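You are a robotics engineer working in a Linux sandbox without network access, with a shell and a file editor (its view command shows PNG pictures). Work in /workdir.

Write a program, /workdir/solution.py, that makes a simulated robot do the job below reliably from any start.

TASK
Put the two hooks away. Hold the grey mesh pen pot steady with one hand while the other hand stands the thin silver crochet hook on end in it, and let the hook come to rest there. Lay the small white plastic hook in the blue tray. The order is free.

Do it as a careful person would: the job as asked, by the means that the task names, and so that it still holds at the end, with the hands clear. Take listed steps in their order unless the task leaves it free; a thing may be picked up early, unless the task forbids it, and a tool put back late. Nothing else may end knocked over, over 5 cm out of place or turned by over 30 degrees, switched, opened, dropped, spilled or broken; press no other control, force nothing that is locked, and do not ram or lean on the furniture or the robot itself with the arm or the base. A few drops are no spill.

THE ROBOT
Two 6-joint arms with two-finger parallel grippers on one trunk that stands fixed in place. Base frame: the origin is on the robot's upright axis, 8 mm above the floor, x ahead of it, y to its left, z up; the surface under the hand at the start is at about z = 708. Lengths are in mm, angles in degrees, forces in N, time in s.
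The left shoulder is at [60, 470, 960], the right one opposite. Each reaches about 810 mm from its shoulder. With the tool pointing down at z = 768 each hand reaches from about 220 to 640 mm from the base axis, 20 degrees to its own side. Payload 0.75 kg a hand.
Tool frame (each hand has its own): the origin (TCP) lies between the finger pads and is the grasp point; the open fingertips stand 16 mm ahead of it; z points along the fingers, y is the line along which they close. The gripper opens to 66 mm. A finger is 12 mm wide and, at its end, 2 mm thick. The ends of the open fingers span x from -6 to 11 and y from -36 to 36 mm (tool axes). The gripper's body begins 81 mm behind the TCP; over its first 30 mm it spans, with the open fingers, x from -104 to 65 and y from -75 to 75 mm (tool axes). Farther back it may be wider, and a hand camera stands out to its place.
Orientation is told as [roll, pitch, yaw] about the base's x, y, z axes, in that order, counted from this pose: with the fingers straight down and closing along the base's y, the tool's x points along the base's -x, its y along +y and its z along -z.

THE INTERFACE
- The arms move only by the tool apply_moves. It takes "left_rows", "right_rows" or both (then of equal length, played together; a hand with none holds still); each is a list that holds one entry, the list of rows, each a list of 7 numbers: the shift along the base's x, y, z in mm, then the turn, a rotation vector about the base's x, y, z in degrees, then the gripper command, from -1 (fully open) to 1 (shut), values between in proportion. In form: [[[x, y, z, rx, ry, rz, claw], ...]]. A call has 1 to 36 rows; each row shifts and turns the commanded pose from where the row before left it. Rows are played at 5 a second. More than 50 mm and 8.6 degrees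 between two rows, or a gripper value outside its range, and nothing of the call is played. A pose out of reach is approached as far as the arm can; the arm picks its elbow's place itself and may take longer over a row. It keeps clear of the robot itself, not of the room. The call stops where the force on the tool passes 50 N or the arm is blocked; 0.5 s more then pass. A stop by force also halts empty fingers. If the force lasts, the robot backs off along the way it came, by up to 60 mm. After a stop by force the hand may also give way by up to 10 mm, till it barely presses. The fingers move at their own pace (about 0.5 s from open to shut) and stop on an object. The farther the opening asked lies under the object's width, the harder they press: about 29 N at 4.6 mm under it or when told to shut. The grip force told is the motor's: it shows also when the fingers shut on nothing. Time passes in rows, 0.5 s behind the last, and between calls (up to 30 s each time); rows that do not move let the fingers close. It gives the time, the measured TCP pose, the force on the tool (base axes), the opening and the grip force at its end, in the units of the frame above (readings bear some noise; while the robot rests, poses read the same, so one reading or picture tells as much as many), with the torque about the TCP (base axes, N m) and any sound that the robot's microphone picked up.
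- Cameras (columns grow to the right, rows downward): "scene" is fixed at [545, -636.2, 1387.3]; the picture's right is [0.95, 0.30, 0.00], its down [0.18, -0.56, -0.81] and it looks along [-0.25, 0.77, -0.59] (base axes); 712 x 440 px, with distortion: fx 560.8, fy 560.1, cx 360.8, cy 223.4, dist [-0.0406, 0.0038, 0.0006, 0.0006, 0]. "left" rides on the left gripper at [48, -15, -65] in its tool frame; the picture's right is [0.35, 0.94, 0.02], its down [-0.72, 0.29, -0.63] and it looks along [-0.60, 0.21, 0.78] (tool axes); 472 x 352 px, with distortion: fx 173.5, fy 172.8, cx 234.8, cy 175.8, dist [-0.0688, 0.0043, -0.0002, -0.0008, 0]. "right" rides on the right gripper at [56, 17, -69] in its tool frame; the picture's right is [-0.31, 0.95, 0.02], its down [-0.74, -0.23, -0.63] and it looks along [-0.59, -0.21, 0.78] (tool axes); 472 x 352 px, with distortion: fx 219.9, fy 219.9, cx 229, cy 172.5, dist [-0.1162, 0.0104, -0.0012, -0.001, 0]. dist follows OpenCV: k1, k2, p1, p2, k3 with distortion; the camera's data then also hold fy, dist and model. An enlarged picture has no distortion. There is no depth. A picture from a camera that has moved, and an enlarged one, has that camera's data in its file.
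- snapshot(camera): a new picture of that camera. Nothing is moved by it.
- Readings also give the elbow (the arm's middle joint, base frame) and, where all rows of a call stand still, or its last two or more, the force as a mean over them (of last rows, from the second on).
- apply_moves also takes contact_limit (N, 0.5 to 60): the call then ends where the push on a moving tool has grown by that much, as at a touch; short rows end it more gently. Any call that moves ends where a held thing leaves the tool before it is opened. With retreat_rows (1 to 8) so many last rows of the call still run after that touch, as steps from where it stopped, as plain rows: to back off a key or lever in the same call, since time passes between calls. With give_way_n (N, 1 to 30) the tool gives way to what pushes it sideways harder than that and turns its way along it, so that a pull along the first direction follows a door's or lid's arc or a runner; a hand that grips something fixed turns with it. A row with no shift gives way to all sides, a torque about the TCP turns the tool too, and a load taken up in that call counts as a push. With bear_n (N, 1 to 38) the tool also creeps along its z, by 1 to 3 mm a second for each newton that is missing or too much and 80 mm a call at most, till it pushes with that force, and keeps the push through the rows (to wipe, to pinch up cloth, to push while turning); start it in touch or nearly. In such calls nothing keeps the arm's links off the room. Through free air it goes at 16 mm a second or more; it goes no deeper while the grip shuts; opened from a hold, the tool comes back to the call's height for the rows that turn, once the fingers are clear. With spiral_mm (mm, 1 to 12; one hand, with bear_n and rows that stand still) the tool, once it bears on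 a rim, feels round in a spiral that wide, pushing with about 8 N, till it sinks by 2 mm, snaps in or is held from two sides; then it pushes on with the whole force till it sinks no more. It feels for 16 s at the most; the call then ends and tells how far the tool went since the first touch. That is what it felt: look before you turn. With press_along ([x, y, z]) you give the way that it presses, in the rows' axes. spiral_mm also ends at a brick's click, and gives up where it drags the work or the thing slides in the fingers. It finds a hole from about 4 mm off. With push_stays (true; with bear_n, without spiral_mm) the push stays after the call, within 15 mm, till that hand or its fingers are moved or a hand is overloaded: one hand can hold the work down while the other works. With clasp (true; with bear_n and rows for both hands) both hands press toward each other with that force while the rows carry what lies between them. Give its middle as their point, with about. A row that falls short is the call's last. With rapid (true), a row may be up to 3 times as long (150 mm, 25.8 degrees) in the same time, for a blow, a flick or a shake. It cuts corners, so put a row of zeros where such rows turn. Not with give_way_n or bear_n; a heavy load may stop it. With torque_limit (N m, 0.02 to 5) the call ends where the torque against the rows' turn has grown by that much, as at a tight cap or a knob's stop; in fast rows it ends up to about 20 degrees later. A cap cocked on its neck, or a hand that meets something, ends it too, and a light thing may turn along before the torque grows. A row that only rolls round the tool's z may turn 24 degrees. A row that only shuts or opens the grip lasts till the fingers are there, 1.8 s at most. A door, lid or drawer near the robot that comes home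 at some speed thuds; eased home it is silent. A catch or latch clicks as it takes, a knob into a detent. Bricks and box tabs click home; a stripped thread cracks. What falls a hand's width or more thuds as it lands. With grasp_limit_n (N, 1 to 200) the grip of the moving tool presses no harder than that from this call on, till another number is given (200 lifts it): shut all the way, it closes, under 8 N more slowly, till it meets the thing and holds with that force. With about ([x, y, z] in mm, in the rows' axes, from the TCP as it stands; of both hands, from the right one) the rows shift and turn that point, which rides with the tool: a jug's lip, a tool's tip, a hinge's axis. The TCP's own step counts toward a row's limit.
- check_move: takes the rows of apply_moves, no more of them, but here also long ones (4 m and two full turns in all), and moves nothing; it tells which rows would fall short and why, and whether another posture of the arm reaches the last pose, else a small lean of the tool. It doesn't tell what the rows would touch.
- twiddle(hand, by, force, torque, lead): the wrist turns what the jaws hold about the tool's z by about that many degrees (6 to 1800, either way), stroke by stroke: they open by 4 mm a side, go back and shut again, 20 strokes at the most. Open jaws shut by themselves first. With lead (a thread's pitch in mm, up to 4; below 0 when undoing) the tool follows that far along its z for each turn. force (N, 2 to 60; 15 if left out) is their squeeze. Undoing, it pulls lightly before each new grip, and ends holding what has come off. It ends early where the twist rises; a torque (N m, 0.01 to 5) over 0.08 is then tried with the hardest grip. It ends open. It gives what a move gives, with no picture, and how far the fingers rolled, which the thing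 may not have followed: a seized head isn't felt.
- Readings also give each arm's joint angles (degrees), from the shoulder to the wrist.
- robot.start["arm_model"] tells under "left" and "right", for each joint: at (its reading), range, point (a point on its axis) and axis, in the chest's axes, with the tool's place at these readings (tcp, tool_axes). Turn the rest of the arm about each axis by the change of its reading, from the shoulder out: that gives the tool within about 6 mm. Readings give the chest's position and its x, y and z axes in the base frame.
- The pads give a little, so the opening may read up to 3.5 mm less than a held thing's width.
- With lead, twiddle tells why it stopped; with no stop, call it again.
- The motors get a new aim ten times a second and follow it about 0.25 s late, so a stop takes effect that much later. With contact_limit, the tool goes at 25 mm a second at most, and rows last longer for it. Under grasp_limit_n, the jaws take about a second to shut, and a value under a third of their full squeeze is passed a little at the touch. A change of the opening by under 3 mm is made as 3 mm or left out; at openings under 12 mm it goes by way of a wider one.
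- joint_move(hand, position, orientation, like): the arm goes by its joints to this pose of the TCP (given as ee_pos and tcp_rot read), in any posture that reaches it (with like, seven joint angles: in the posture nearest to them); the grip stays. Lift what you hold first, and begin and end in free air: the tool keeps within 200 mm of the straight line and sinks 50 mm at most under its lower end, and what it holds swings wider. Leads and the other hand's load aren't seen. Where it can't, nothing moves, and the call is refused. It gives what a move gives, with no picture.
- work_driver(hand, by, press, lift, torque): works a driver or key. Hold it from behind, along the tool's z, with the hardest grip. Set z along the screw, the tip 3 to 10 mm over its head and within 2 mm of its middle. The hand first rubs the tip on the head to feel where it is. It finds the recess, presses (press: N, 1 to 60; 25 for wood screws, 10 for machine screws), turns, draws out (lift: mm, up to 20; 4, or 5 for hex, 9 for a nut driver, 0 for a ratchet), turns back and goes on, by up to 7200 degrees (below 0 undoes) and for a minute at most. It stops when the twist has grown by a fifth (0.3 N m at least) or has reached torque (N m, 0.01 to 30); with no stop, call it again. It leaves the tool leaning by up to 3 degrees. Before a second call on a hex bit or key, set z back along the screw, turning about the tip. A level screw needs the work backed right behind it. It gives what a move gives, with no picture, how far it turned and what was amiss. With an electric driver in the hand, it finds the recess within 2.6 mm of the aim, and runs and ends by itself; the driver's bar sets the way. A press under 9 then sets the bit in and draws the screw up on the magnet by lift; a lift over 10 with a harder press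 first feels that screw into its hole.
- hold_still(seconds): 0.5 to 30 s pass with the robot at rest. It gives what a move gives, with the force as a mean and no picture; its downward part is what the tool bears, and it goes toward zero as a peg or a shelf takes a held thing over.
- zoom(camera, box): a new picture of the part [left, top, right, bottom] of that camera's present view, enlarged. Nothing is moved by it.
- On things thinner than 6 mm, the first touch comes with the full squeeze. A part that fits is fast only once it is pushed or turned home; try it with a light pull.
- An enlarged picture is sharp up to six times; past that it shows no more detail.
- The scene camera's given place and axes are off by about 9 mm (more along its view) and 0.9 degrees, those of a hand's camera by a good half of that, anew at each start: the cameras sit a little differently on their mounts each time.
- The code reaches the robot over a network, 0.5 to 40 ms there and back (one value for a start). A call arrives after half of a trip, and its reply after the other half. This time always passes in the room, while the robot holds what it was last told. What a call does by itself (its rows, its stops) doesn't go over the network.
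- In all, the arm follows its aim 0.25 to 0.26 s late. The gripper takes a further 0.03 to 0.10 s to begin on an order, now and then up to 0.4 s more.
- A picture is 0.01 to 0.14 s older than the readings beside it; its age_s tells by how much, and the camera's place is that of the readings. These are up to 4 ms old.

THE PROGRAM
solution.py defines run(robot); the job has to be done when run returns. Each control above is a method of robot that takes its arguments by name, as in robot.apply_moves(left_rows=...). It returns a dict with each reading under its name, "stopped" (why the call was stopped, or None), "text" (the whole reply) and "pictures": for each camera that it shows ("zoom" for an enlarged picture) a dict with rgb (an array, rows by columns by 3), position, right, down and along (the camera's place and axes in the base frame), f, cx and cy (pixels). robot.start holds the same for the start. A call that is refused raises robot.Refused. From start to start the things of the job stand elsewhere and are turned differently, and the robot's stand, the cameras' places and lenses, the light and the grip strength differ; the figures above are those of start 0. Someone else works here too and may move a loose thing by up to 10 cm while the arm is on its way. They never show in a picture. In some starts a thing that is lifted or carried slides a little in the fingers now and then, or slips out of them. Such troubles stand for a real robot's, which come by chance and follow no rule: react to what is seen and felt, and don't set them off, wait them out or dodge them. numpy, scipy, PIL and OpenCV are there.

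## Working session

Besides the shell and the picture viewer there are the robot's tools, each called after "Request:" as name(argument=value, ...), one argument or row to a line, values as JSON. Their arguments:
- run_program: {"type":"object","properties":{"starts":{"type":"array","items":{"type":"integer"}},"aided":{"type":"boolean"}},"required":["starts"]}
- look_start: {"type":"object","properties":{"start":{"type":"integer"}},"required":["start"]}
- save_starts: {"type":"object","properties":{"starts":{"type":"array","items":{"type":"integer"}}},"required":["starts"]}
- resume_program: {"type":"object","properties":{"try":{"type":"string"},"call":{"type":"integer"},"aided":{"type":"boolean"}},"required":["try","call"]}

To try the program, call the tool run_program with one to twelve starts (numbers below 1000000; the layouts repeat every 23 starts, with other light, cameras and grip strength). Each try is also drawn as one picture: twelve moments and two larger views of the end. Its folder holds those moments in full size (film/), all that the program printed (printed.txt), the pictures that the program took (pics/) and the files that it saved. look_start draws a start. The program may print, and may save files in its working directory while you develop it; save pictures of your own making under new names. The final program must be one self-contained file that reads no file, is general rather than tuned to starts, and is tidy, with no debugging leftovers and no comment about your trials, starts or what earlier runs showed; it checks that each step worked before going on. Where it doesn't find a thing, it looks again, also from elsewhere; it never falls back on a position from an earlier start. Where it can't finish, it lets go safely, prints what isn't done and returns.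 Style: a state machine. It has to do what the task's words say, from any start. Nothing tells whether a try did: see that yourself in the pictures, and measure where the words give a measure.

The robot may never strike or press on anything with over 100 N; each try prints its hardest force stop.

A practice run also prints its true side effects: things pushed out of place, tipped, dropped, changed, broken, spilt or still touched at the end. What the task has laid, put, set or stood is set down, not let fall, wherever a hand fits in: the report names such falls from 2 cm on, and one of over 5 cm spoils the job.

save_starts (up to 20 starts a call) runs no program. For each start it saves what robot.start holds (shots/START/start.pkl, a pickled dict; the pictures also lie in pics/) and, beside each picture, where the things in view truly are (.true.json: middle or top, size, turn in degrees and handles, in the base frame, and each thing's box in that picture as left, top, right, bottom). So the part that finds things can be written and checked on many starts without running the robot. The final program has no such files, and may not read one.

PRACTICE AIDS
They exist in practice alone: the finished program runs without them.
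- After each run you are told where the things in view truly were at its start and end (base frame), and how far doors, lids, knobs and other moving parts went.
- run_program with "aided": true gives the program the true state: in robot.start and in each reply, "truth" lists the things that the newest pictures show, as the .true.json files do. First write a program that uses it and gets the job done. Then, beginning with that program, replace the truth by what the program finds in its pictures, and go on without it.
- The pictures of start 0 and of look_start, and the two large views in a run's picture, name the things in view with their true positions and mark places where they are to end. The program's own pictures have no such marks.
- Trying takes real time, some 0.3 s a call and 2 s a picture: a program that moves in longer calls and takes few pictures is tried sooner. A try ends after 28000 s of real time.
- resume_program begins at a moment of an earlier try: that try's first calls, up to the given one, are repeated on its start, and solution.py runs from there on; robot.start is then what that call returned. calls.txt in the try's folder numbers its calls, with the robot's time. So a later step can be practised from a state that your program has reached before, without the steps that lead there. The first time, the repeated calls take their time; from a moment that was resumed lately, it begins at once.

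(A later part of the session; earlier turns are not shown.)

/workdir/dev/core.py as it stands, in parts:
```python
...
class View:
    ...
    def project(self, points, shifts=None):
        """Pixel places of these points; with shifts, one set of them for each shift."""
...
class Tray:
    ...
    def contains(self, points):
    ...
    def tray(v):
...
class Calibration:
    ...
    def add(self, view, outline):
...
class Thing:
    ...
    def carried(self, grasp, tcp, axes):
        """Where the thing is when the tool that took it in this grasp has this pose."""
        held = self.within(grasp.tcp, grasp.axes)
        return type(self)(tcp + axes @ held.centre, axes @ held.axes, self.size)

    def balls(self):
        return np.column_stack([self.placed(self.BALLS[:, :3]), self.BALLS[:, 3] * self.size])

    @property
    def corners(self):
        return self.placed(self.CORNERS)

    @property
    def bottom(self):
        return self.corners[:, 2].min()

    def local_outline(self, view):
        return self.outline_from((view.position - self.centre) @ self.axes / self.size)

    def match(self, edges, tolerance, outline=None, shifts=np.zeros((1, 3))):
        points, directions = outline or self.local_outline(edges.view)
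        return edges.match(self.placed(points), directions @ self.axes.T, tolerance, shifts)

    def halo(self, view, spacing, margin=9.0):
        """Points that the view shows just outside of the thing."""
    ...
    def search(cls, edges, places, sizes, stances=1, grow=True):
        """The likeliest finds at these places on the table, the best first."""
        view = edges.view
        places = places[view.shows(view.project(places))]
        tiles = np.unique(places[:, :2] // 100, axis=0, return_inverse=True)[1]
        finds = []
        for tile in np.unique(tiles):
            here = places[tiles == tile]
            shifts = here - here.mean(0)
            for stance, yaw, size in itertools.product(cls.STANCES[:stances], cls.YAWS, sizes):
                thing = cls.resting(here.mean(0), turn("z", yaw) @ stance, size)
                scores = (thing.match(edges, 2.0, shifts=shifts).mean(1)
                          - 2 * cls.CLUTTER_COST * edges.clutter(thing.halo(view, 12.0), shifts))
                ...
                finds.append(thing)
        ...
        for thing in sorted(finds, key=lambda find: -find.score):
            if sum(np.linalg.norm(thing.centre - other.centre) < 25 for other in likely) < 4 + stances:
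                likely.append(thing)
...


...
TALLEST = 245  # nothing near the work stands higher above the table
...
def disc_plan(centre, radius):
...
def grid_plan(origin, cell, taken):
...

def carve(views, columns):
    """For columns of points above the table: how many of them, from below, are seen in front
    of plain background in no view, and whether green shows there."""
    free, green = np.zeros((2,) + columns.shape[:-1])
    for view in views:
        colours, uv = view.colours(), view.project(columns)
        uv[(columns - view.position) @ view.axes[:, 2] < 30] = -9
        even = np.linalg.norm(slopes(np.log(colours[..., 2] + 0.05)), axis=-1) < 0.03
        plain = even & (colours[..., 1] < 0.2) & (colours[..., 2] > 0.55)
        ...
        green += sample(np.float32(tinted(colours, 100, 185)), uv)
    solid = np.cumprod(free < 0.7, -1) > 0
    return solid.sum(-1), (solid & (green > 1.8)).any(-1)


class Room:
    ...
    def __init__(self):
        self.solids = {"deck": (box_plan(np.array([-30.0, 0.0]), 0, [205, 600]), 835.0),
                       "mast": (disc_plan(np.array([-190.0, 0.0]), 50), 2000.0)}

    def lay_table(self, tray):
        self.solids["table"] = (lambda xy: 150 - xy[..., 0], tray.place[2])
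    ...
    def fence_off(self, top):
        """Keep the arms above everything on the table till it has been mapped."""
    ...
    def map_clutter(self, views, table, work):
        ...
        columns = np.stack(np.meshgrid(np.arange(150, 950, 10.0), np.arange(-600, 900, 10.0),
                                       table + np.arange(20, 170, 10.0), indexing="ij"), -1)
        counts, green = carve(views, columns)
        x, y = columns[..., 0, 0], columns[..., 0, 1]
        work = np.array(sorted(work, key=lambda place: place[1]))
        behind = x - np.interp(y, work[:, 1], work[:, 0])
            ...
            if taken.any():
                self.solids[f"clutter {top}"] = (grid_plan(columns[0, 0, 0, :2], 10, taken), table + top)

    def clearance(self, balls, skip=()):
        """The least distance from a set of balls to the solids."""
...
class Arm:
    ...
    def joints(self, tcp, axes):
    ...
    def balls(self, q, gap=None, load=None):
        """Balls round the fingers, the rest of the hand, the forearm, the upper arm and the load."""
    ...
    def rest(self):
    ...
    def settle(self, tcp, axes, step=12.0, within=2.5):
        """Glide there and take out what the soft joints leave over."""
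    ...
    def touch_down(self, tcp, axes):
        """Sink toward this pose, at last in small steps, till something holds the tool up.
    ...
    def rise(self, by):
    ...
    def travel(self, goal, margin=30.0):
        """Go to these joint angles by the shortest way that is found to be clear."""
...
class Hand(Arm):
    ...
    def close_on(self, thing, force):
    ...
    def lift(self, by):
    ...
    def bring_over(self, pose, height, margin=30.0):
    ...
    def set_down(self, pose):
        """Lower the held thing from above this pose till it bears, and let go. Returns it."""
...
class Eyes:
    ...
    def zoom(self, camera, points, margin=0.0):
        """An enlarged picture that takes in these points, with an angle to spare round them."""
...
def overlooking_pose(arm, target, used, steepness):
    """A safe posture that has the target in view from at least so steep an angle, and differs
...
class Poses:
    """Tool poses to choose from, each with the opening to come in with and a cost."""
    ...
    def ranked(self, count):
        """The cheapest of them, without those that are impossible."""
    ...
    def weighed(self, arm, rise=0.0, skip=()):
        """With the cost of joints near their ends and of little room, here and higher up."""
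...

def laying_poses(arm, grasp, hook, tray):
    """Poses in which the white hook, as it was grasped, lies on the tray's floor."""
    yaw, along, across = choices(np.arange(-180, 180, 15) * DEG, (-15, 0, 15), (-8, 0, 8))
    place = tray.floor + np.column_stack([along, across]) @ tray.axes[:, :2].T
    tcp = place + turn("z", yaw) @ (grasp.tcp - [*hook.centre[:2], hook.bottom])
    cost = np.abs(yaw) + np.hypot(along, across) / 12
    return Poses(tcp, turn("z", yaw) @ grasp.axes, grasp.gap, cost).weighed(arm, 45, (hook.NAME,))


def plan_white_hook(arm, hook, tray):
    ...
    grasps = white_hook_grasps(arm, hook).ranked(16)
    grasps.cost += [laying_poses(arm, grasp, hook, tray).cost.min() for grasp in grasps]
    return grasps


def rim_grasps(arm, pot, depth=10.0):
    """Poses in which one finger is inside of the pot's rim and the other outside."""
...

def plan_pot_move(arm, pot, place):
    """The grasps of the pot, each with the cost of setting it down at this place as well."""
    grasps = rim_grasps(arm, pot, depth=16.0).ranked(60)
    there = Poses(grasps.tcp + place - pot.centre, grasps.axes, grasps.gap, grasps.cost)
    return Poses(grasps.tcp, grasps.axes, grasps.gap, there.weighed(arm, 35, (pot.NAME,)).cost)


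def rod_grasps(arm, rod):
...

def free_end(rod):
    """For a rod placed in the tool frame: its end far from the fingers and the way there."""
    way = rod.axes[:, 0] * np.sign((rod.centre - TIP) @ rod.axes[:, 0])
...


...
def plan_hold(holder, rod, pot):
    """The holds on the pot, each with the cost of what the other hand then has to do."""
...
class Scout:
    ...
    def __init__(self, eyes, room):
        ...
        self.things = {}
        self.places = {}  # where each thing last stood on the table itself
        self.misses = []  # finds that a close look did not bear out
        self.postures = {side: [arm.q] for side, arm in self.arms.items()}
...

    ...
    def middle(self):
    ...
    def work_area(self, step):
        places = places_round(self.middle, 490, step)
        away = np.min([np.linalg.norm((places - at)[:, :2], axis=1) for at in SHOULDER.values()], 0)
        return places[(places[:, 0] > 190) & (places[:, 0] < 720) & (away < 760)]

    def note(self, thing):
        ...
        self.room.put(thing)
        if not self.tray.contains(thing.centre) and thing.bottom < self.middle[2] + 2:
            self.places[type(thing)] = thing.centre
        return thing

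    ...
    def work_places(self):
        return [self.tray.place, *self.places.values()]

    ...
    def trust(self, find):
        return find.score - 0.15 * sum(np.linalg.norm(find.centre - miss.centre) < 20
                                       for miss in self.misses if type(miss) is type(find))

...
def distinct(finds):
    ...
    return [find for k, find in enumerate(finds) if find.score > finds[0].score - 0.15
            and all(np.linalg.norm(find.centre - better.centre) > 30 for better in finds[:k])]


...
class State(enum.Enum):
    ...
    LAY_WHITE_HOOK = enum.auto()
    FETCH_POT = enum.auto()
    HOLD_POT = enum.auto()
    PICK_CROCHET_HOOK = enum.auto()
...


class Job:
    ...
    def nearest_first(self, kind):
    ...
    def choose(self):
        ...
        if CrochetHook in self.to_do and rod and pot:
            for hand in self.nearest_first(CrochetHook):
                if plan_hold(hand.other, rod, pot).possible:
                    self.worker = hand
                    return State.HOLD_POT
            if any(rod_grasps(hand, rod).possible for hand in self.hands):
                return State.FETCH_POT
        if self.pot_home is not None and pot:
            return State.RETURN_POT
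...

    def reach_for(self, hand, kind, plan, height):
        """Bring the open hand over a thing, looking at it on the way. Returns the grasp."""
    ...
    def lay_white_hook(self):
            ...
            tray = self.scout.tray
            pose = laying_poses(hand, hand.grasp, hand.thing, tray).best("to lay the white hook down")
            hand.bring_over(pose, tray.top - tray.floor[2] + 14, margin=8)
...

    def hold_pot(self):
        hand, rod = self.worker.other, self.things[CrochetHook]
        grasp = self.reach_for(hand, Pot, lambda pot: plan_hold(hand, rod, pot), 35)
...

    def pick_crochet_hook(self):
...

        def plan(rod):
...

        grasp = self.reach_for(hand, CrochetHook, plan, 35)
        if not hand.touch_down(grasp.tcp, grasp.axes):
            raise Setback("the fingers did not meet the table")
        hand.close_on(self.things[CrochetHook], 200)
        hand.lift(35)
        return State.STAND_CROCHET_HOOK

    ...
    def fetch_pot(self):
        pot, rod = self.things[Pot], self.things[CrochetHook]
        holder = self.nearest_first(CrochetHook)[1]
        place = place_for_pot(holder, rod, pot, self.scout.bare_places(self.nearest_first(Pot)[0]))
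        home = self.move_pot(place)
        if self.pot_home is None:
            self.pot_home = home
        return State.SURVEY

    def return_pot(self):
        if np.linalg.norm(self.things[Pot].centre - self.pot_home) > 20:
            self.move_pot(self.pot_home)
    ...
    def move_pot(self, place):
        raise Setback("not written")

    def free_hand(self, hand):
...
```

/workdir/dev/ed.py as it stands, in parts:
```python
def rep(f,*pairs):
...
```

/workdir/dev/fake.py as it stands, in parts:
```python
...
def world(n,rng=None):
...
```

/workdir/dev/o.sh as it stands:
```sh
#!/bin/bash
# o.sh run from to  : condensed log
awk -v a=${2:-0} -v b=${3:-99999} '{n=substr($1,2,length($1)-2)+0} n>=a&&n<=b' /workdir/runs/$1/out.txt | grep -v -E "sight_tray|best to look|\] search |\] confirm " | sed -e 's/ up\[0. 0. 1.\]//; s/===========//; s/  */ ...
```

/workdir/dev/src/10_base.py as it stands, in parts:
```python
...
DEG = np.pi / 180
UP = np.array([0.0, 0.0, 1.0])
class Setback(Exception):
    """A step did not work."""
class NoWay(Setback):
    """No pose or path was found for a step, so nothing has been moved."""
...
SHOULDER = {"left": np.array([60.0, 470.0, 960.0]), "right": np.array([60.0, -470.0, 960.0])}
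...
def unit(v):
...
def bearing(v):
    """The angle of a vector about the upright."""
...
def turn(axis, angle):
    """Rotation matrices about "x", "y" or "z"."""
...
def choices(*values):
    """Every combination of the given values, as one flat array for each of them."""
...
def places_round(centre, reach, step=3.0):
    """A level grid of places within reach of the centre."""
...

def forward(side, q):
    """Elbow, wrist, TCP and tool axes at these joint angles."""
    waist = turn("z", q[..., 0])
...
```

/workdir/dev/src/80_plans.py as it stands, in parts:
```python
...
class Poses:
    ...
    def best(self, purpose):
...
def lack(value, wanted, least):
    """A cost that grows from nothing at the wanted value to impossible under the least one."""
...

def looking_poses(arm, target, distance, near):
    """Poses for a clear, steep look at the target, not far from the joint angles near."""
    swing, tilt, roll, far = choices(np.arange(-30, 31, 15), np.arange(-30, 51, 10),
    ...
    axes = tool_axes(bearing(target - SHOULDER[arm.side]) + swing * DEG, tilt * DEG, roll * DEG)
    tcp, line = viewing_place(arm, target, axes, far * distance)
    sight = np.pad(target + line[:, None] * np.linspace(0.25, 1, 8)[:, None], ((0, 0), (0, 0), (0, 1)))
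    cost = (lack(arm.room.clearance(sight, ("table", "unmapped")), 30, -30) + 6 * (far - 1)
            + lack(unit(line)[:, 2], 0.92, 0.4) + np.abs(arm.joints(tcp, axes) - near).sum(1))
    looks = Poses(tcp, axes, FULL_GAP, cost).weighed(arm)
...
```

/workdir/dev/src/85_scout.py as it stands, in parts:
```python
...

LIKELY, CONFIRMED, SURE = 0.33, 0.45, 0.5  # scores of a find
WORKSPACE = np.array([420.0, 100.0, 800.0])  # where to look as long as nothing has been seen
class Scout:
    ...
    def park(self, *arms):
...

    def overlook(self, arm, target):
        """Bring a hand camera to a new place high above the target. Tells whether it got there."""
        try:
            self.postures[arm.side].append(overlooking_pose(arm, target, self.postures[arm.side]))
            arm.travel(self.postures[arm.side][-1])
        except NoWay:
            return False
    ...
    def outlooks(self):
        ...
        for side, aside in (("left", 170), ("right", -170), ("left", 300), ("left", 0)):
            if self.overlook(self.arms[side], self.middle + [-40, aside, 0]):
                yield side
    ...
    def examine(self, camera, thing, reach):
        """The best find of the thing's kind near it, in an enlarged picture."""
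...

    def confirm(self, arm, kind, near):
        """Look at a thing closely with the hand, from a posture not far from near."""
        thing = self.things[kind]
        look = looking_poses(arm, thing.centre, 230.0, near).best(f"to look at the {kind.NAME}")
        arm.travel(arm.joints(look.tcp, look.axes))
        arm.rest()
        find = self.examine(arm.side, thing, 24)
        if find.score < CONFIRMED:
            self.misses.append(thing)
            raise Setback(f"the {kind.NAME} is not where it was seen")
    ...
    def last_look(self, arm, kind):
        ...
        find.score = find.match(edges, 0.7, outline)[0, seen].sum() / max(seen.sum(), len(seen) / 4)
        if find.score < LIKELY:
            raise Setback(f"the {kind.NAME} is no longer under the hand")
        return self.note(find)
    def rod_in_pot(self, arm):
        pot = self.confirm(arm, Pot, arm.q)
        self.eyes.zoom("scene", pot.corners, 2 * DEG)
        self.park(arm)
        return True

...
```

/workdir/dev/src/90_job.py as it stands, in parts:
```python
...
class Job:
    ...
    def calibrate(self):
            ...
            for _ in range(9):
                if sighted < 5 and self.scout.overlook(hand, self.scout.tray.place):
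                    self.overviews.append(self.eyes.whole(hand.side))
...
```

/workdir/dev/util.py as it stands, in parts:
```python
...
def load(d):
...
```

View /workdir/tmp/a.png

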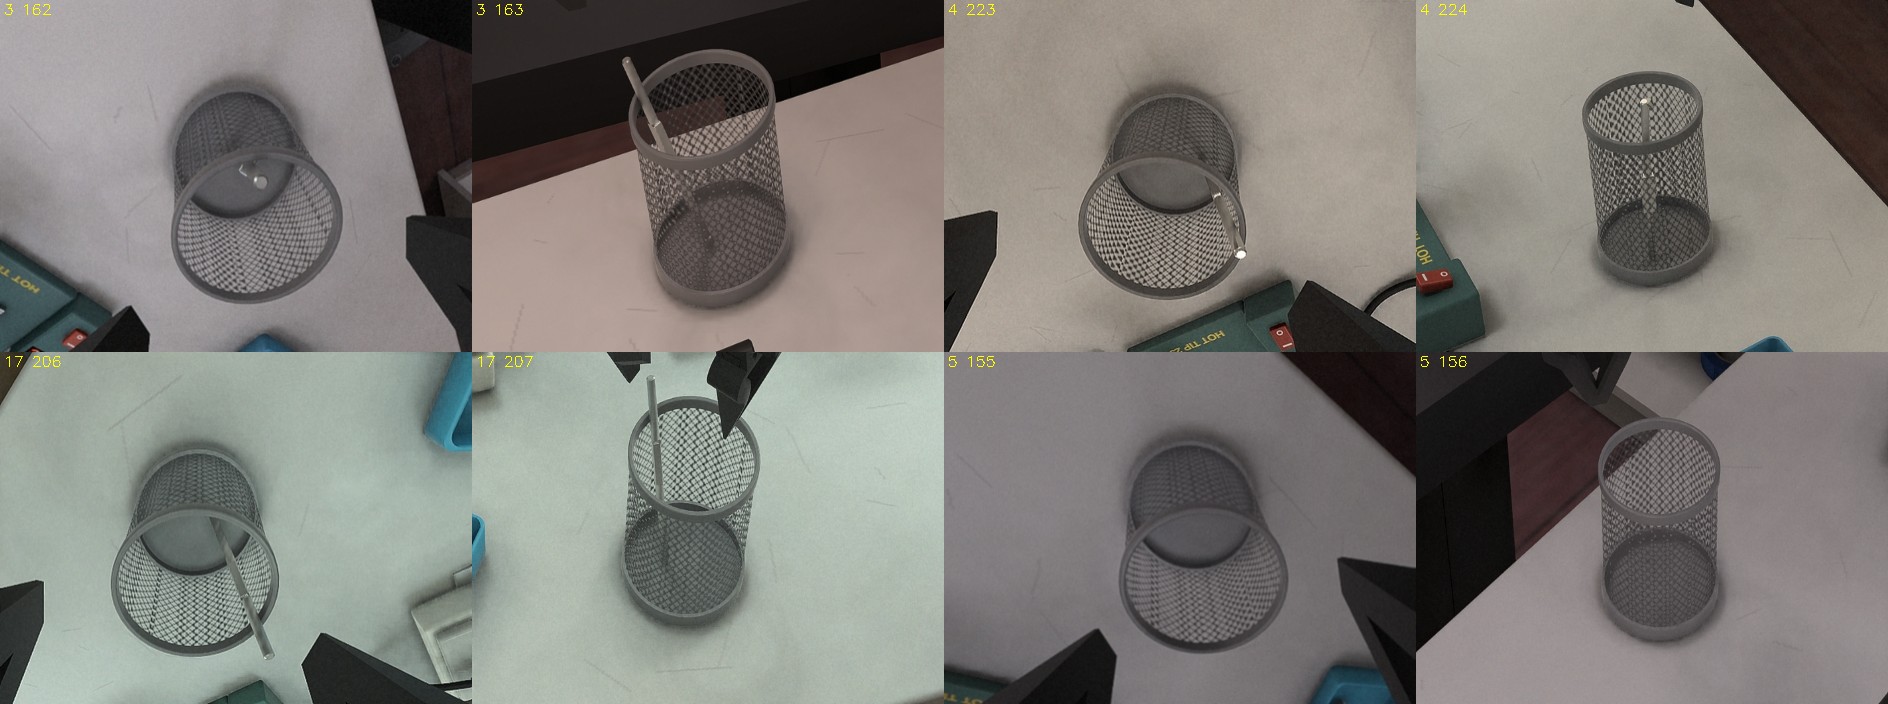

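```bash
cd /workdir/dev && cat ed.py && cat > e1.py <<'E'
from ed import rep
rep('src/85_scout.py',
'''LIKELY, CONFIRMED, SURE = 0.33, 0.45, 0.5''','''LIKELY, CONFIRMED, SURE = 0.33, 0.38, 0.5''',
'''    def overlook(self, arm, target):
        """Bring a hand camera to a new place high above the target. Tells whether it got there."""
        try:
            self.postures[arm.side].append(overlooking_pose(arm, target, self.postures[arm.side]))
            arm.travel(self.postures[arm.side][-1])
''','''    def overlook(self, arm, target, steepness):
        """Bring a hand camera to a new place high above the target. Tells whether it got there."""
        used = self.postures[arm.side]
        try:
            used.append(overlooking_pose(arm, target, used, steepness))
            arm.travel(used[-1])
''',
'''self.middle + [-40, aside, 0]):''','''self.middle + [-40, aside, 0], 53 * DEG):''',
'''    def confirm(self, arm, kind, near):
        """Look at a thing closely with the hand, from a posture not far from near."""
        thing = self.things[kind]
        look = looking_poses(arm, thing.centre, 230.0, near).best(f"to look at the {kind.NAME}")
        arm.travel(arm.joints(look.tcp, look.axes))
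        arm.rest()
        find = self.examine(arm.side, thing, 24)
        if find.score < CONFIRMED:
''','''    def face(self, arm, thing, near, steepness):
        """Bring the hand camera close over the thing, in a posture not far from near."""
        look = looking_poses(arm, thing.centre, near, steepness).best(f"to look at the {thing.NAME}")
        arm.travel(arm.joints(look.tcp, look.axes))
        arm.rest()

    def confirm(self, arm, kind, near):
        thing = self.things[kind]
        self.face(arm, thing, near, 67 * DEG)
        find = self.examine(arm.side, thing, 24)
        if find.score < SURE:
            find = max(find, self.examine(arm.side, find, 6), key=lambda find: find.score)
        if find.score < CONFIRMED:
''',
'''        if find.score < LIKELY:
            raise Setback(f"the {kind.NAME} is no longer''','''        if find.score < SURE:
            raise Setback(f"the {kind.NAME} is no longer''',
'''        pot = self.confirm(arm, Pot, arm.q)
        self.eyes.zoom("scene", pot.corners, 2 * DEG)
        self.park(arm)
''','''        self.examine("scene", self.things[Pot], 24)
        self.face(arm, self.things[Pot], arm.q, 90 * DEG)
        self.examine(arm.side, self.things[Pot], 24)
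        self.face(arm, self.things[Pot], arm.q + [0, 0, 0, 0, 0, 1.5], 60 * DEG)
        self.examine(arm.side, self.things[Pot], 24)
        self.park(arm)
''')
rep('src/80_plans.py',
'''def looking_poses(arm, target, distance, near):
    """Poses for a clear, steep look at the target, not far from the joint angles near."""''',
'''def looking_poses(arm, target, near, steepness):
    """Poses for a clear look at the target, about so steep, not far from the joint angles near."""''',
'''far * distance)''','''far * 230)''',
'''lack(unit(line)[:, 2], 0.92, 0.4) + np.abs''','''lack(np.arcsin(unit(line)[:, 2]), steepness, steepness - 40 * DEG)
            + np.abs''')
rep('src/90_job.py','''self.scout.overlook(hand, self.scout.tray.place):''','''self.scout.overlook(hand, self.scout.tray.place, 27 * DEG):''')
E
python3 e1.py; cat maps.py; ls ../runs/010_start22 ../runs/012_start3
```

```text
def rep(f,*pairs):
    f='/workdir/dev/'+f; s=open(f).read()
    for a,b in zip(pairs[::2],pairs[1::2]):
        assert s.count(a)==1,(s.count(a),a)
        s=s.replace(a,b)
    open(f,'w').write(s)
import json,cv2,numpy as np,sys
sys.path.insert(0,'dev'); from mont import mont
ims=[]
names=set()
for s in range(23):
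    T={}
    for ss in (s,s+23):
      if ss>39: continue
      for c in ['scene','left','right']:
        for t in json.load(open(f'shots/{ss}/pics/000_{c}.true.json'))['things']:
            if 'centre' in t: T.setdefault(t['name'],t)
            elif t['name']=='blue parts tray': T.setdefault('traytop',dict(t,centre=t['top'],size=t['size']+[20]))
    im=np.full((300,450,3),255,np.uint8)
    P=lambda x,y:(int(270-y*0.33),int(290-x*0.33))
    cv2.rectangle(im,P(0,600),P(190,-600),(90,90,90),-1)
    for y in(470,-470): cv2.circle(im,P(60,y),5,(0,0,255),-1)
    for n,t in T.items():
        c=np.array(t['centre'][:2])
        if 'size' in t:
            a=np.radians(t['yaw']); sz=t['size']
            if n=='crochet hook': a+=np.radians(120); sz=[np.hypot(*sz[:2]),5,5]
            u=np.array([np.cos(a),np.sin(a)]);v=np.array([-u[1],u[0]])
            pts=np.array([P(*(c+i*u*sz[0]/2+j*v*sz[1]/2)) for i,j in((1,1),(1,-1),(-1,-1),(-1,1))])
            col=(0,0,255) if sz[2]>120 else (255,0,0) if 'tray' in n else (0,130,0) if 'hook' in n else (0,0,0)
            if n=='pen pot': cv2.circle(im,P(*c),int(sz[0]/6),(200,0,200),2)
            else: cv2.polylines(im,[pts],True,col,1)
            if n=='crochet hook': cv2.circle(im,P(*(c+u*sz[0]/2)),3,col,-1)
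            names.add((n,round(sz[2]/T['pen pot']['size'][2],1)))
        elif n=='press handle': cv2.circle(im,P(*t['handles'][0][:2]),12,(0,0,255),1)
    cv2.putText(im,str(T['pen pot']['foot_top_z'][0]),(40,14),0,0.5,(0,0,0)); cv2.putText(im,str(s),(3,30),0,0.5,(0,0,0))
    ims.append(im)
mont(ims,'tmp/m.png',4)
print(sorted(names))
../runs/010_start22:
calls.txt
film
film.png
log.pkl
out.txt
pics
printed.txt
solution.py

../runs/012_start3:
calls.txt
film
film.png
log.pkl
out.txt
pics
printed.txt
solution.py
```

View /workdir/shots/22/pics/000_scene.png

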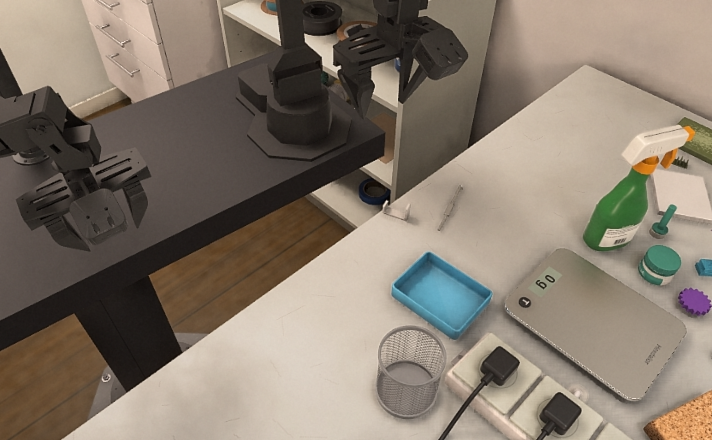

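```bash
cd /workdir/dev && cat > e2.py <<'E'
from ed import rep
rep('src/50_room.py',
'''def carve(views, columns):
    """For columns of points above the table: how many of them, from below, are seen in front
    of plain background in no view, and whether green shows there."""
    free, green = np.zeros((2,) + columns.shape[:-1])
    for view in views:
        colours, uv = view.colours(), view.project(columns)
        uv[(columns - view.position) @ view.axes[:, 2] < 30] = -9
''','''def count_views(views, points):
    """In how many views each point lies in front of plain background, and in front of green."""
    free, green = np.zeros((2,) + points.shape[:-1])
    for view in views:
        colours, uv = view.colours(), view.project(points)
        uv[(points - view.position) @ view.axes[:, 2] < 30] = -9
''',
'''    solid = np.cumprod(free < 0.7, -1) > 0
    return solid.sum(-1), (solid & (green > 1.8)).any(-1)
''','''    return free, green
''',
'''                       "mast": (disc_plan(np.array([-190.0, 0.0]), 50), 2000.0)}
''','''                       "mast": (disc_plan(np.array([-190.0, 0.0]), 50), 2000.0)}
        self.bare = None  # tells how far round a place the table is bare
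''',
'''table + np.arange(20, 170, 10.0), indexing="ij"), -1)
        counts, green = carve(views, columns)
        x, y = columns[..., 0, 0], columns[..., 0, 1]
''','''table + np.arange(0, 170, 10.0), indexing="ij"), -1)
        origin, x, y = columns[0, 0, 0, :2], columns[..., 0, 0], columns[..., 0, 1]
        free, green = count_views(views, columns)
        self.bare = grid_plan(origin, 10, ndimage.binary_opening(free[..., 0] < 1.5))
        solid = np.cumprod(free[..., 2:] < 0.7, -1) > 0
        counts, green = solid.sum(-1), (solid & (green[..., 2:] > 1.8)).any(-1)
''',
'''grid_plan(columns[0, 0, 0, :2], 10, taken)''','''grid_plan(origin, 10, taken)''')
rep('src/85_scout.py',
'''        self.places = {}  # where each thing last stood on the table itself
''','''        self.first = {}  # each thing as it was first seen for sure
''',
'''        if not self.tray.contains(thing.centre) and thing.bottom < self.middle[2] + 2:
            self.places[type(thing)] = thing.centre
''','''        if self.first.setdefault(type(thing), thing).score < SURE:
            self.first[type(thing)] = thing
''',
'''*self.places.values()]''','''*(thing.centre for thing in self.first.values())]''')
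rep('src/40_things.py',
'''    def local_outline(self, view):
''','''    @property
    def foot(self):
        return np.append(self.centre[:2], self.bottom)

    def distance(self, other):
        return np.linalg.norm((self.centre - other.centre)[:2])

    def local_outline(self, view):
''',
'''sum(np.linalg.norm(thing.centre - other.centre) < 25 for other in likely)''','''sum(thing.distance(other) < 25 for other in likely)''')
rep('src/85_scout.py',
'''        return find.score - 0.15 * sum(np.linalg.norm(find.centre - miss.centre) < 20
                                       for miss in self.misses if type(miss) is type(find))''',
'''        return find.score - 0.15 * sum(miss.NAME == find.NAME and find.distance(miss) < 20
                                       for miss in self.misses)''',
'''np.linalg.norm(find.centre - better.centre) > 30''','''find.distance(better) > 30''')
rep('src/80_plans.py',
'''def laying_poses(arm, grasp, hook, tray):
    """Poses in which the white hook, as it was grasped, lies on the tray's floor."""
    yaw, along, across = choices(np.arange(-180, 180, 15) * DEG, (-15, 0, 15), (-8, 0, 8))
    place = tray.floor + np.column_stack([along, across]) @ tray.axes[:, :2].T
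    tcp = place + turn("z", yaw) @ (grasp.tcp - [*hook.centre[:2], hook.bottom])
    cost = np.abs(yaw) + np.hypot(along, across) / 12
    return Poses(tcp, turn("z", yaw) @ grasp.axes, grasp.gap, cost).weighed(arm, 45, (hook.NAME,))
''','''def laying_poses(arm, grasp, thing, places, yaws):
    """Poses in which the grasped thing lies as it did, but at these places and turned so far."""
    k, yaw = choices(range(len(places)), yaws)
    tcp = places[k] + turn("z", yaw) @ (grasp.tcp - thing.foot)
    cost = 3 * np.abs(np.sin(yaw / 2)) + np.linalg.norm(places[k] - places.mean(0), axis=1) / 12
    return Poses(tcp, turn("z", yaw) @ grasp.axes, grasp.gap, cost).weighed(arm, 45, (thing.NAME,))


def poses_in_tray(arm, grasp, hook, tray):
    places = tray.floor + np.column_stack(choices((-15, 0, 15), (-8, 0, 8))) @ tray.axes[:, :2].T
    return laying_poses(arm, grasp, hook, places, np.arange(0, 360, 15) * DEG)
''',
'''[laying_poses(arm, grasp, hook, tray).cost''','''[poses_in_tray(arm, grasp, hook, tray).cost''',
'''def plan_pot_move(arm, pot, place):
    """The grasps of the pot, each with the cost of setting it down at this place as well."""
    grasps = rim_grasps(arm, pot, depth=16.0).ranked(60)
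    there = Poses(grasps.tcp + place - pot.centre, grasps.axes, grasps.gap, grasps.cost)
''','''def place_for_pot(room, pot):
    """A bare place on the table that both hands reach well, with a clear way there."""
    places = places_round(pot.foot, 320, 10)
    shifts = np.pad(places - pot.foot, ((0, 0), (0, 1))) * np.linspace(0.4, 1, 7)[:, None, None]
    free = room.clearance(pot.balls() + shifts[..., None, :], ("table", pot.NAME)).min(0)
    cost = (lack(room.bare(places[:, :2]), 80, 50) + lack(free, 25, 5)
            + lack(-reaches(places).max(0), -680, -770) + np.linalg.norm(shifts[-1], axis=1) / 100)
    if not np.isfinite(cost.min()) or np.linalg.norm(shifts[-1, cost.argmin()]) < 30:
        raise NoWay("no better place was found for the pen pot")
    return places[cost.argmin()]


def plan_pot_move(arm, pot, place):
    """The grasps of the pot, each with the cost of setting it down at this place as well."""
    grasps = rim_grasps(arm, pot, depth=16.0).ranked(200)
    there = Poses(grasps.tcp + place - pot.foot, grasps.axes, grasps.gap, grasps.cost)
''')
rep('src/10_base.py','''def forward(side, q):
''','''def reaches(places):
    """How far these places are from each shoulder, on the floor plan."""
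    return np.array([np.linalg.norm((places - at)[:, :2], axis=1) for at in SHOULDER.values()])


def forward(side, q):
''')
rep('src/85_scout.py','''        away = np.min([np.linalg.norm((places - at)[:, :2], axis=1) for at in SHOULDER.values()], 0)
        return places[(places[:, 0] > 190) & (places[:, 0] < 720) & (away < 760)]''',
'''        return places[(places[:, 0] > 190) & (places[:, 0] < 720) & (reaches(places).min(0) < 760)]''')
rep('src/90_job.py',
'''    FETCH_POT = enum.auto()
''','''    LAY_BACK_CROCHET_HOOK = enum.auto()
    FETCH_POT = enum.auto()
''',
'''            for hand in self.nearest_first(CrochetHook):
                if plan_hold(hand.other, rod, pot).possible:
                    self.worker = hand
                    return State.HOLD_POT
            if any(rod_grasps(hand, rod).possible for hand in self.hands):
                return State.FETCH_POT
''','''            hands = [hand for hand in self.nearest_first(CrochetHook) if rod_grasps(hand, rod).possible]
            strayed = rod.distance(self.scout.first[CrochetHook]) > 50
            for hand in hands:
                if (rod.distance(pot) > 170 or not strayed) and plan_hold(hand.other, rod, pot).possible:
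                    self.worker = hand
                    return State.HOLD_POT
            for hand in hands:
                if strayed and plan_rod_back(hand, rod, self.scout.first[CrochetHook]).possible:
                    self.worker = hand
                    return State.LAY_BACK_CROCHET_HOOK
            if hands:
                return State.FETCH_POT
''',
'''laying_poses(hand, hand.grasp, hand.thing, tray).best("to lay the white hook down")''','''poses_in_tray(hand, hand.grasp, hand.thing, tray).best("to lay the white hook down")''',
'''    def hold_pot(self):
''','''    def take_crochet_hook(self, plan):
        hand = self.worker
        grasp = self.reach_for(hand, CrochetHook, plan, 35)
        if not hand.touch_down(grasp.tcp, grasp.axes):
            raise Setback("the fingers did not meet the table")
        hand.close_on(self.things[CrochetHook], 200)
        hand.lift(35)

    def lay_back_crochet_hook(self):
        """Take the crochet hook from where the hands would be in each other's way."""
        hand, first = self.worker, self.scout.first[CrochetHook]
        self.take_crochet_hook(lambda rod: plan_rod_back(hand, rod, first))
        pose = poses_as_first(hand, hand.grasp, hand.thing, first).best("to lay the crochet hook back")
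        hand.bring_over(pose, 35)
        self.scout.note(hand.set_down(pose))
        hand.rise(45)
        return State.SURVEY

    def hold_pot(self):
''',
'''        grasp = self.reach_for(hand, CrochetHook, plan, 35)
        if not hand.touch_down(grasp.tcp, grasp.axes):
            raise Setback("the fingers did not meet the table")
        hand.close_on(self.things[CrochetHook], 200)
        hand.lift(35)
        return State.STAND''','''        self.take_crochet_hook(plan)
        return State.STAND''',
'''        pot, rod = self.things[Pot], self.things[CrochetHook]
        holder = self.nearest_first(CrochetHook)[1]
        place = place_for_pot(holder, rod, pot, self.scout.bare_places(self.nearest_first(Pot)[0]))
        home = self.move_pot(place)
        if self.pot_home is None:
            self.pot_home = home
        return State.SURVEY
''','''        """Bring a pot that only one hand can reach to where both can."""
        self.move_pot(place_for_pot(self.room, self.things[Pot]))
        return State.SURVEY
''',
'''self.things[Pot].centre - self.pot_home) > 20''','''self.things[Pot].foot - self.pot_home) > 25''',
'''        raise Setback("not written")
''','''        pot = self.things[Pot]
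        hand = min(self.hands, key=lambda hand: plan_pot_move(hand, pot, place).cost.min(initial=np.inf))
        self.worker = hand
        grasp = self.reach_for(hand, Pot, lambda pot: plan_pot_move(hand, pot, place), 45)
        hand.settle(grasp.tcp, grasp.axes, step=6)
        hand.close_on(self.things[Pot], 15)
        if self.pot_home is None:
            self.pot_home = hand.thing.foot
        hand.lift(15)
        pose = Poses(hand.grasp.tcp + place - hand.thing.foot, hand.grasp.axes, grasp.gap, 0.0)
        hand.settle(pose.tcp + UP * 15, pose.axes, step=10)
        self.scout.note(hand.set_down(pose))
        hand.rise(60)
''')
rep('src/80_plans.py','''def free_end(rod):
''','''def poses_as_first(arm, grasp, rod, first):
    """Poses in which the grasped rod lies about as it did at first, either way round."""
    yaws = bearing(first.axes[:, 0]) - bearing(rod.axes[:, 0]) + np.add(*choices((0, 180), (-20, 0, 20))) * DEG
    return laying_poses(arm, grasp, rod, first.foot[None], yaws)


def plan_rod_back(arm, rod, first):
    """The grasps of the rod, each with the cost of laying it back as well."""
    grasps = rod_grasps(arm, rod).ranked(24)
    grasps.cost += [poses_as_first(arm, grasp, rod, first).cost.min() for grasp in grasps]
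    return grasps


def free_end(rod):
''')
E
python3 e2.py && python3 build.py && python3 lint.py core.py; python3 build.py devlog trace
```

```text
undefined set()
unused ['__getitem__']
unused attrs []
unknown self attrs set()
long [494, 1227, 1385, 1730, 1852] lines 1894
```

Request:
run_program(
  starts=[0,2,5,22],
  aided=true,
)

```text
start 0: the program ran to its end; ended at 312 s after 195 calls; force stops 0; side effects: none; picture: runs/013_start0/film.png
truly, at the start (base frame, mm): pen pot middle [298.0, -66.0, 758.0], turned -126.0 degrees; crochet hook middle [622.0, 141.0, 710.0], turned -93.0 degrees; pot top [298.0, -66.0, 712.0], turned -126.0 degrees; white printed hook middle [523.0, 181.0, 723.0], turned 51.0 degrees; blue parts tray top [450.0, 10.0, 710.0], turned 156.0 degrees; blue parts tray middle [450.0, 10.0, 720.0], turned -114.0 degrees; press handle middle [461.0, -350.0, 842.0], slid to -0.0 (shut 0.0, open 42.0); press heater switch middle [462.0, -252.0, 739.0], turned to -12.0 degrees (shut -12.0, open 12.0); press cord middle [541.0, -205.0, 726.0]; press plug middle [598.0, -127.0, 747.0], turned -41.0 degrees
truly, at the end (base frame, mm): pen pot middle [298.0, -69.0, 758.0], turned -127.0 degrees; crochet hook middle [298.0, -46.0, 771.0], turned -26.0 degrees; pot top [298.0, -69.0, 712.0], turned -127.0 degrees; white printed hook middle [451.0, 6.0, 727.0], turned 51.0 degrees; blue parts tray top [450.0, 10.0, 710.0], turned 156.0 degrees; dryer start key middle [319.0, -423.0, 747.0], slid to -0.0 (shut 0.0, open 1.0); dryer heat dial middle [239.0, -516.0, 757.0], turned to 0.0 degrees (shut 0.0, open 90.0); blue mounting block middle [346.0, -375.0, 717.0], turned -41.0 degrees; press handle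 middle [461.0, -350.0, 842.0], slid to -0.0 (shut 0.0, open 42.0); spool dryer middle [336.0, -528.0, 743.0], turned -41.0 degrees; dryer lid middle [358.0, -542.0, 783.0], turned to -0.0 degrees (shut 0.0, open 100.0); grey filament spool middle [362.0, -544.0, 736.0], turned -121.0 degrees; insert press middle [466.0, -330.0, 809.0], turned -41.0 degrees; press heater switch middle [462.0, -252.0, 739.0], turned to -12.0 degrees (shut -12.0, open 12.0); purple mounting block middle [485.0, -471.0, 717.0], turned -41.0 degrees; filament guide tube middle [356.0, -704.0, 911.0]
truly, parts that move: press handle slides from 0 (shut) to 42 (open) mm: -0 at the start, -0 to -0 on the way, -0 at the end; press heater switch turns from -12 (shut) to 12 (open) degrees: -12 at the start, -12 to -12 on the way, -12 at the end; dryer start key slides from 0 (shut) to 1 (open) mm: -0 at the start, -0 to -0 on the way, -0 at the end; dryer heat dial turns from 0 (shut) to 90 (open) degrees: 0 at the start, 0 to 0 on the way, 0 at the end; dryer lid turns from 0 (shut) to 100 (open) degrees: -0 at the start, -0 to -0 on the way, -0 at the end; light strip switch turns from -12 (shut) to 12 (open) degrees: 12 at the start, 12 to 12 on the way, 12 at the end; heat key slides from 0 (shut) to 1 (open) mm: -0 at the start, -0 to -0 on the way, -0 at the end; kitchen scale tare button slides from 0 (shut) to 2 (open) mm: -0 at the start, -0 to -0 on the way, -0 at the end

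start 2: the program ran to its end; ended at 270 s after 168 calls; force stops 0; side effects: none; picture: runs/013_start2/film.png
truly, at the start (base frame, mm): pen pot middle [410.0, -107.0, 869.0], turned 72.0 degrees; crochet hook middle [437.0, 358.0, 819.0], turned 151.0 degrees; pot top [410.0, -107.0, 820.0], turned 72.0 degrees; white printed hook middle [332.0, 411.0, 832.0], turned -8.0 degrees; blue parts tray top [406.0, 129.0, 819.0], turned -91.0 degrees; blue parts tray middle [406.0, 129.0, 830.0], turned -1.0 degrees; kitchen scale tare button middle [560.0, 259.0, 836.0], slid to -0.0 (shut 0.0, open 2.0); plate cleaner bottle trigger middle [604.0, 543.0, 1009.0], turned to -0.0 degrees (shut 0.0, open 20.0); press heater switch middle [617.0, -64.0, 852.0], turned to -12.0 degrees (shut -12.0, open 12.0); plate cleaner bottle middle [574.0, 556.0, 936.0], turned 156.0 degrees; press plug middle [624.0, 146.0, 861.0], turned 5.0 degrees; kitchen scale middle [636.0, 337.0, 826.0], turned -77.0 degrees; press cord middle [642.0, 37.0, 837.0]; press handle middle [696.0, -144.0, 969.0], slid to -0.0 (shut 0.0, open 48.0); blue mounting block middle [568.0, -265.0, 827.0], turned 37.0 degrees; lid middle [670.0, 511.0, 859.0], turned -45.0 degrees
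truly, at the end (base frame, mm): pen pot middle [407.0, -107.0, 869.0], turned 74.0 degrees; crochet hook middle [421.0, -86.0, 885.0], turned 158.0 degrees; pot top [407.0, -107.0, 820.0], turned 74.0 degrees; white printed hook middle [405.0, 128.0, 836.0], turned -7.0 degrees; blue parts tray top [406.0, 129.0, 819.0], turned -91.0 degrees; blue parts tray middle [406.0, 129.0, 830.0], turned -1.0 degrees; kitchen scale tare button middle [560.0, 259.0, 836.0], slid to -0.0 (shut 0.0, open 2.0); blue mounting block middle [568.0, -265.0, 827.0], turned 37.0 degrees; plate cleaner bottle middle [574.0, 556.0, 936.0], turned 156.0 degrees; plate cleaner bottle trigger middle [604.0, 543.0, 1009.0], turned to -0.0 degrees (shut 0.0, open 20.0)
truly, parts that move: kitchen scale tare button slides from 0 (shut) to 2 (open) mm: -0 at the start, -0 to -0 on the way, -0 at the end; plate cleaner bottle trigger turns from 0 (shut) to 20 (open) degrees: -0 at the start, -0 to -0 on the way, -0 at the end; press heater switch turns from -12 (shut) to 12 (open) degrees: -12 at the start, -12 to -12 on the way, -12 at the end; press handle slides from 0 (shut) to 48 (open) mm: -0 at the start, -0 to -0 on the way, -0 at the end; dryer heat dial turns from 0 (shut) to 90 (open) degrees: 0 at the start, 0 to 0 on the way, 0 at the end; dryer start key slides from 0 (shut) to 2 (open) mm: -0 at the start, -0 to -0 on the way, -0 at the end

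start 5: the program ran to its end; ended at 263 s after 164 calls; force stops 0; side effects: none; picture: runs/013_start5/film.png
truly, at the start (base frame, mm): pen pot middle [361.0, -43.0, 833.0], turned 125.0 degrees; crochet hook middle [353.0, 443.0, 789.0], turned -8.0 degrees; pot top [361.0, -43.0, 790.0], turned 125.0 degrees; white printed hook middle [345.0, 318.0, 801.0], turned -120.0 degrees; blue parts tray top [456.0, 209.0, 789.0], turned -69.0 degrees; plate cleaner bottle trigger middle [559.0, 509.0, 971.0], turned to -0.0 degrees (shut 0.0, open 20.0); dryer heat dial middle [621.0, -425.0, 840.0], turned to 0.0 degrees (shut 0.0, open 90.0); plate cleaner bottle middle [536.0, 489.0, 901.0], turned -139.0 degrees; blue parts tray middle [456.0, 209.0, 800.0], turned 21.0 degrees; kitchen scale tare button middle [545.0, 281.0, 806.0], slid to -0.0 (shut 0.0, open 2.0); spool dryer middle [704.0, -360.0, 825.0], turned 4.0 degrees; model dial middle [717.0, -558.0, 850.0], turned to 0.0 degrees (shut 0.0, open 90.0); blue mounting block middle [594.0, -235.0, 796.0], turned 4.0 degrees; dryer lid middle [732.0, -353.0, 868.0], turned to -0.0 degrees (shut 0.0, open 100.0); kitchen scale middle [629.0, 343.0, 795.0], turned -86.0 degrees; grey filament spool middle [737.0, -353.0, 817.0], turned -76.0 degrees
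truly, at the end (base frame, mm): pen pot middle [360.0, -47.0, 833.0], turned 124.0 degrees; crochet hook middle [362.0, -25.0, 845.0], turned -126.0 degrees; pot top [360.0, -47.0, 790.0], turned 124.0 degrees; white printed hook middle [459.0, 207.0, 804.0], turned -119.0 degrees; blue parts tray top [456.0, 209.0, 789.0], turned -69.0 degrees; blue parts tray middle [456.0, 209.0, 800.0], turned 21.0 degrees; plate cleaner bottle middle [536.0, 489.0, 901.0], turned -139.0 degrees; kitchen scale tare button middle [545.0, 281.0, 806.0], slid to -0.0 (shut 0.0, open 2.0); plate cleaner bottle trigger middle [559.0, 509.0, 971.0], turned to -0.0 degrees (shut 0.0, open 20.0)
truly, parts that move: plate cleaner bottle trigger turns from 0 (shut) to 20 (open) degrees: -0 at the start, -0 to -0 on the way, -0 at the end; dryer heat dial turns from 0 (shut) to 90 (open) degrees: 0 at the start, 0 to 0 on the way, 0 at the end; kitchen scale tare button slides from 0 (shut) to 2 (open) mm: -0 at the start, -0 to -0 on the way, -0 at the end; model dial turns from 0 (shut) to 90 (open) degrees: 0 at the start, 0 to 0 on the way, 0 at the end; dryer lid turns from 0 (shut) to 100 (open) degrees: -0 at the start, -0 to -0 on the way, -0 at the end; press handle slides from 0 (shut) to 46 (open) mm: -0 at the start, -0 to -0 on the way, -0 at the end; press heater switch turns from -12 (shut) to 12 (open) degrees: -12 at the start, -12 to -12 on the way, -12 at the end; brass insert slides from 0 (shut) to 5 (open) mm: 0 at the start, 0 to 0 on the way, 0 at the end

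start 22: the program ran to its end; ended at 19 s after 23 calls; force stops 0; side effects: none; picture: runs/013_start22/film.png
truly, at the start (base frame, mm): pen pot middle [626.0, 269.0, 866.0], turned 75.0 degrees; crochet hook middle [403.0, 573.0, 817.0], turned -2.0 degrees; white printed hook middle [355.0, 481.0, 830.0], turned -153.0 degrees; blue parts tray top [541.0, 416.0, 817.0], turned -79.0 degrees; blue parts tray middle [541.0, 416.0, 828.0], turned 11.0 degrees; kitchen scale tare button middle [634.0, 505.0, 835.0], slid to -0.0 (shut 0.0, open 2.0); press plug middle [694.0, 373.0, 859.0], turned 7.0 degrees
truly, at the end (base frame, mm): pen pot middle [626.0, 269.0, 866.0], turned 75.0 degrees; crochet hook middle [403.0, 573.0, 817.0], turned -2.0 degrees; pot top [626.0, 269.0, 818.0], turned 75.0 degrees; white printed hook middle [355.0, 481.0, 830.0], turned -153.0 degrees; blue parts tray top [541.0, 416.0, 817.0], turned -79.0 degrees
truly, parts that move: kitchen scale tare button slides from 0 (shut) to 2 (open) mm: -0 at the start, -0 to -0 on the way, -0 at the end
Not done: the white hook does not lie in the blue tray; the crochet hook does not stand in the pen pot. Reason: the right hand could not see the tray.
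```

```bash
cd /workdir/dev; grep -H -E '!!|real ' ../runs/013_start*/out.txt | cut -c9-170; ./o.sh 013_start22 0 30 | head -8; python3 - <<'E'
from util import *
import fake
L,R,tray,pot,rod,hook=fake.world(22)
R.room.fence_off(tray.place[2]+TALLEST+50)
for st in (27,20):
  for tgt in (tray.place,):
    try: print(overlooking_pose(R,tgt,[R.q],st*DEG)/DEG)
    except NoWay as e: print(e)
print(reaches(tray.place[None]))
for n in range(23):
    print(n,reaches(fake.world(n)[2].place[None]).ravel().round(),end='; ')
E
```

```text
013_start0/out.txt:[37] !! calibrate -> Setback apply_moves was refused: row 1 steps farther than a row can; nothing moved
013_start0/out.txt:[195] real 330 cpu 40
013_start2/out.txt:[168] real 296 cpu 38
013_start22/out.txt:[5] !! calibrate -> Setback the right hand could not see the tray
013_start22/out.txt:[10] !! calibrate -> Setback the right hand could not see the tray
013_start22/out.txt:[14] !! calibrate -> Setback the right hand could not see the tray
013_start22/out.txt:[18] !! calibrate -> Setback the right hand could not see the tray
013_start22/out.txt:[22] !! calibrate -> Setback the right hand could not see the tray
013_start22/out.txt:[23] real 21 cpu 2
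013_start5/out.txt:[164] real 291 cpu 42
[4] find_tray -> State.CALIBRATE t=8.3
[5] !! calibrate -> Setback the right hand could not see the tray
[6] recover -> State.FIND_TRAY t=10.6
[9] find_tray -> State.CALIBRATE t=11.4
[10] !! calibrate -> Setback the right hand could not see the tray
[10] recover -> State.FIND_TRAY t=12.4
[13] find_tray -> State.CALIBRATE t=13.2
[14] !! calibrate -> Setback the right hand could not see the tray
the right hand has no safe place to look from
the right hand has no safe place to look from
[[ 484. ]
 [1008.1]]
0 [603. 618.]; 1 [491. 738.]; 2 [486. 692.]; 3 [529. 742.]; 4 [458. 791.]; 5 [474. 786.]; 6 [406. 694.]; 7 [586. 685.]; 8 [436. 718.]; 9 [483. 606.]; 10 [543. 690.]; 11 [579. 755.]; 12 [369. 797.]; 13 [456. 747.]; 14 [545. 794.]; 15 [428. 801.]; 16 [368. 789.]; 17 [409. 803.]; 18 [462. 696.]; 19 [460. 694.]; 20 [450. 777.]; 21 [444. 677.]; 22 [ 484. 1008.]; 
```

```bash
cd /workdir/dev && python3 - <<'E'
from util import *
log,notes=load('../runs/013_start0')
for i in range(30,39):
    n,k,r=log[i]
    rows=k.get('left_rows') or k.get('right_rows')
    print(i,n,list(k)[:1],None if rows is None else (len(rows[0]),np.array(rows[0][0]),np.array(rows[0][-1])),r.get('stopped'),r.get('refused'),r.get('left_joint angles'),(r.get('text') or '')[:150].replace('\n','|') if rows else '')
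E
```

```text
30 zoom ['camera'] None None None None 
31 apply_moves ['right_rows'] (16, array([-9. , -4.6, 16.4,  0.5,  1.2, -1.1, -1. ]), array([-0.4, -0.7, -8.7, -0. , -0. , -0.1, -1. ])) None None [69.0, -31.9, 0.0, 130.3, 0.7, 81.7, -1.4] time: 67.3|left_ee_pos: [125.3, 293.3, 1002.6]|left_tcp_rot: [-0.7, 0.1, -70.3]|left_force: [0.2, -2.6, 6.3]|left_torque: [0.41, 0.1, 0.01]|left_finge
32 apply_moves ['left_rows'] (20, array([ 6.3, -5.9,  9.4, -0.8,  0.8, -1.4, -1. ]), array([ 6.7,  2.5, -2.1, -0.1, -0.6, -1.6, -1. ])) None None [29.7, 36.5, 0.0, 39.8, 11.5, 96.3, -138.2] time: 71.8|left_ee_pos: [512.2, 167.2, 1042.4]|left_tcp_rot: [13.4, -1.8, -170.0]|left_force: [-24.5, 12.6, -10.6]|left_torque: [0.09, -0.09, 0.08]|le
33 apply_moves ['left_rows'] (1, array([ 0.,  0.,  0.,  0.,  0.,  0., -1.]), array([ 0.,  0.,  0.,  0.,  0.,  0., -1.])) None None [29.6, 36.6, 0.0, 39.7, 11.5, 96.3, -138.3] time: 72.5|left_ee_pos: [512.7, 167.5, 1042.7]|left_tcp_rot: [13.5, -1.7, -170.0]|left_force: [-24.0, 12.5, -11.7]|left_mean force: [-23.78, 12.44, -1
34 snapshot ['camera'] None None None None 
35 zoom ['camera'] None None None None 
36 apply_moves ['left_rows'] (36, array([-2.5,  3.4,  9.2,  0.8,  1.4,  0.1, -1. ]), array([-5.9,  9.4,  5. , -1.6,  2.6, -3.8, -1. ])) None None [93.2, 2.5, 0.0, 20.4, 2.8, 19.8, 31.8] time: 81.6|left_ee_pos: [38.6, 146.6, 1680.6]|left_tcp_rot: [-153.1, -34.4, 43.5]|left_force: [3.1, -7.6, 13.4]|left_torque: [0.39, 0.0, -0.1]|left_fi
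37 apply_moves ['left_rows'] (32, array([  0.5, -44. , -26.1,   5.8,   0.9,  -0.4,  -1. ]), array([-0.2,  0.5, -8.9,  0. ,  0.1, -0. , -1. ])) None row 1 steps farther than a row can; nothing moved None 
38 apply_moves ['left_rows'] (32, array([  2.6, -27. ,  -6.9,   2.8,  -0.9,   1.4,  -1. ]), array([-2.8,  7. , -4.6,  1.2,  0.7,  0. , -1. ])) None None [93.0, 5.6, 0.0, 15.3, 2.7, 22.7, 31.7] time: 82.6|left_ee_pos: [38.8, 137.0, 1677.6]|left_tcp_rot: [-152.5, -35.2, 43.5]|left_force: [0.9, -4.3, 5.8]|left_torque: [0.37, -0.01, -0.09]|left_
```

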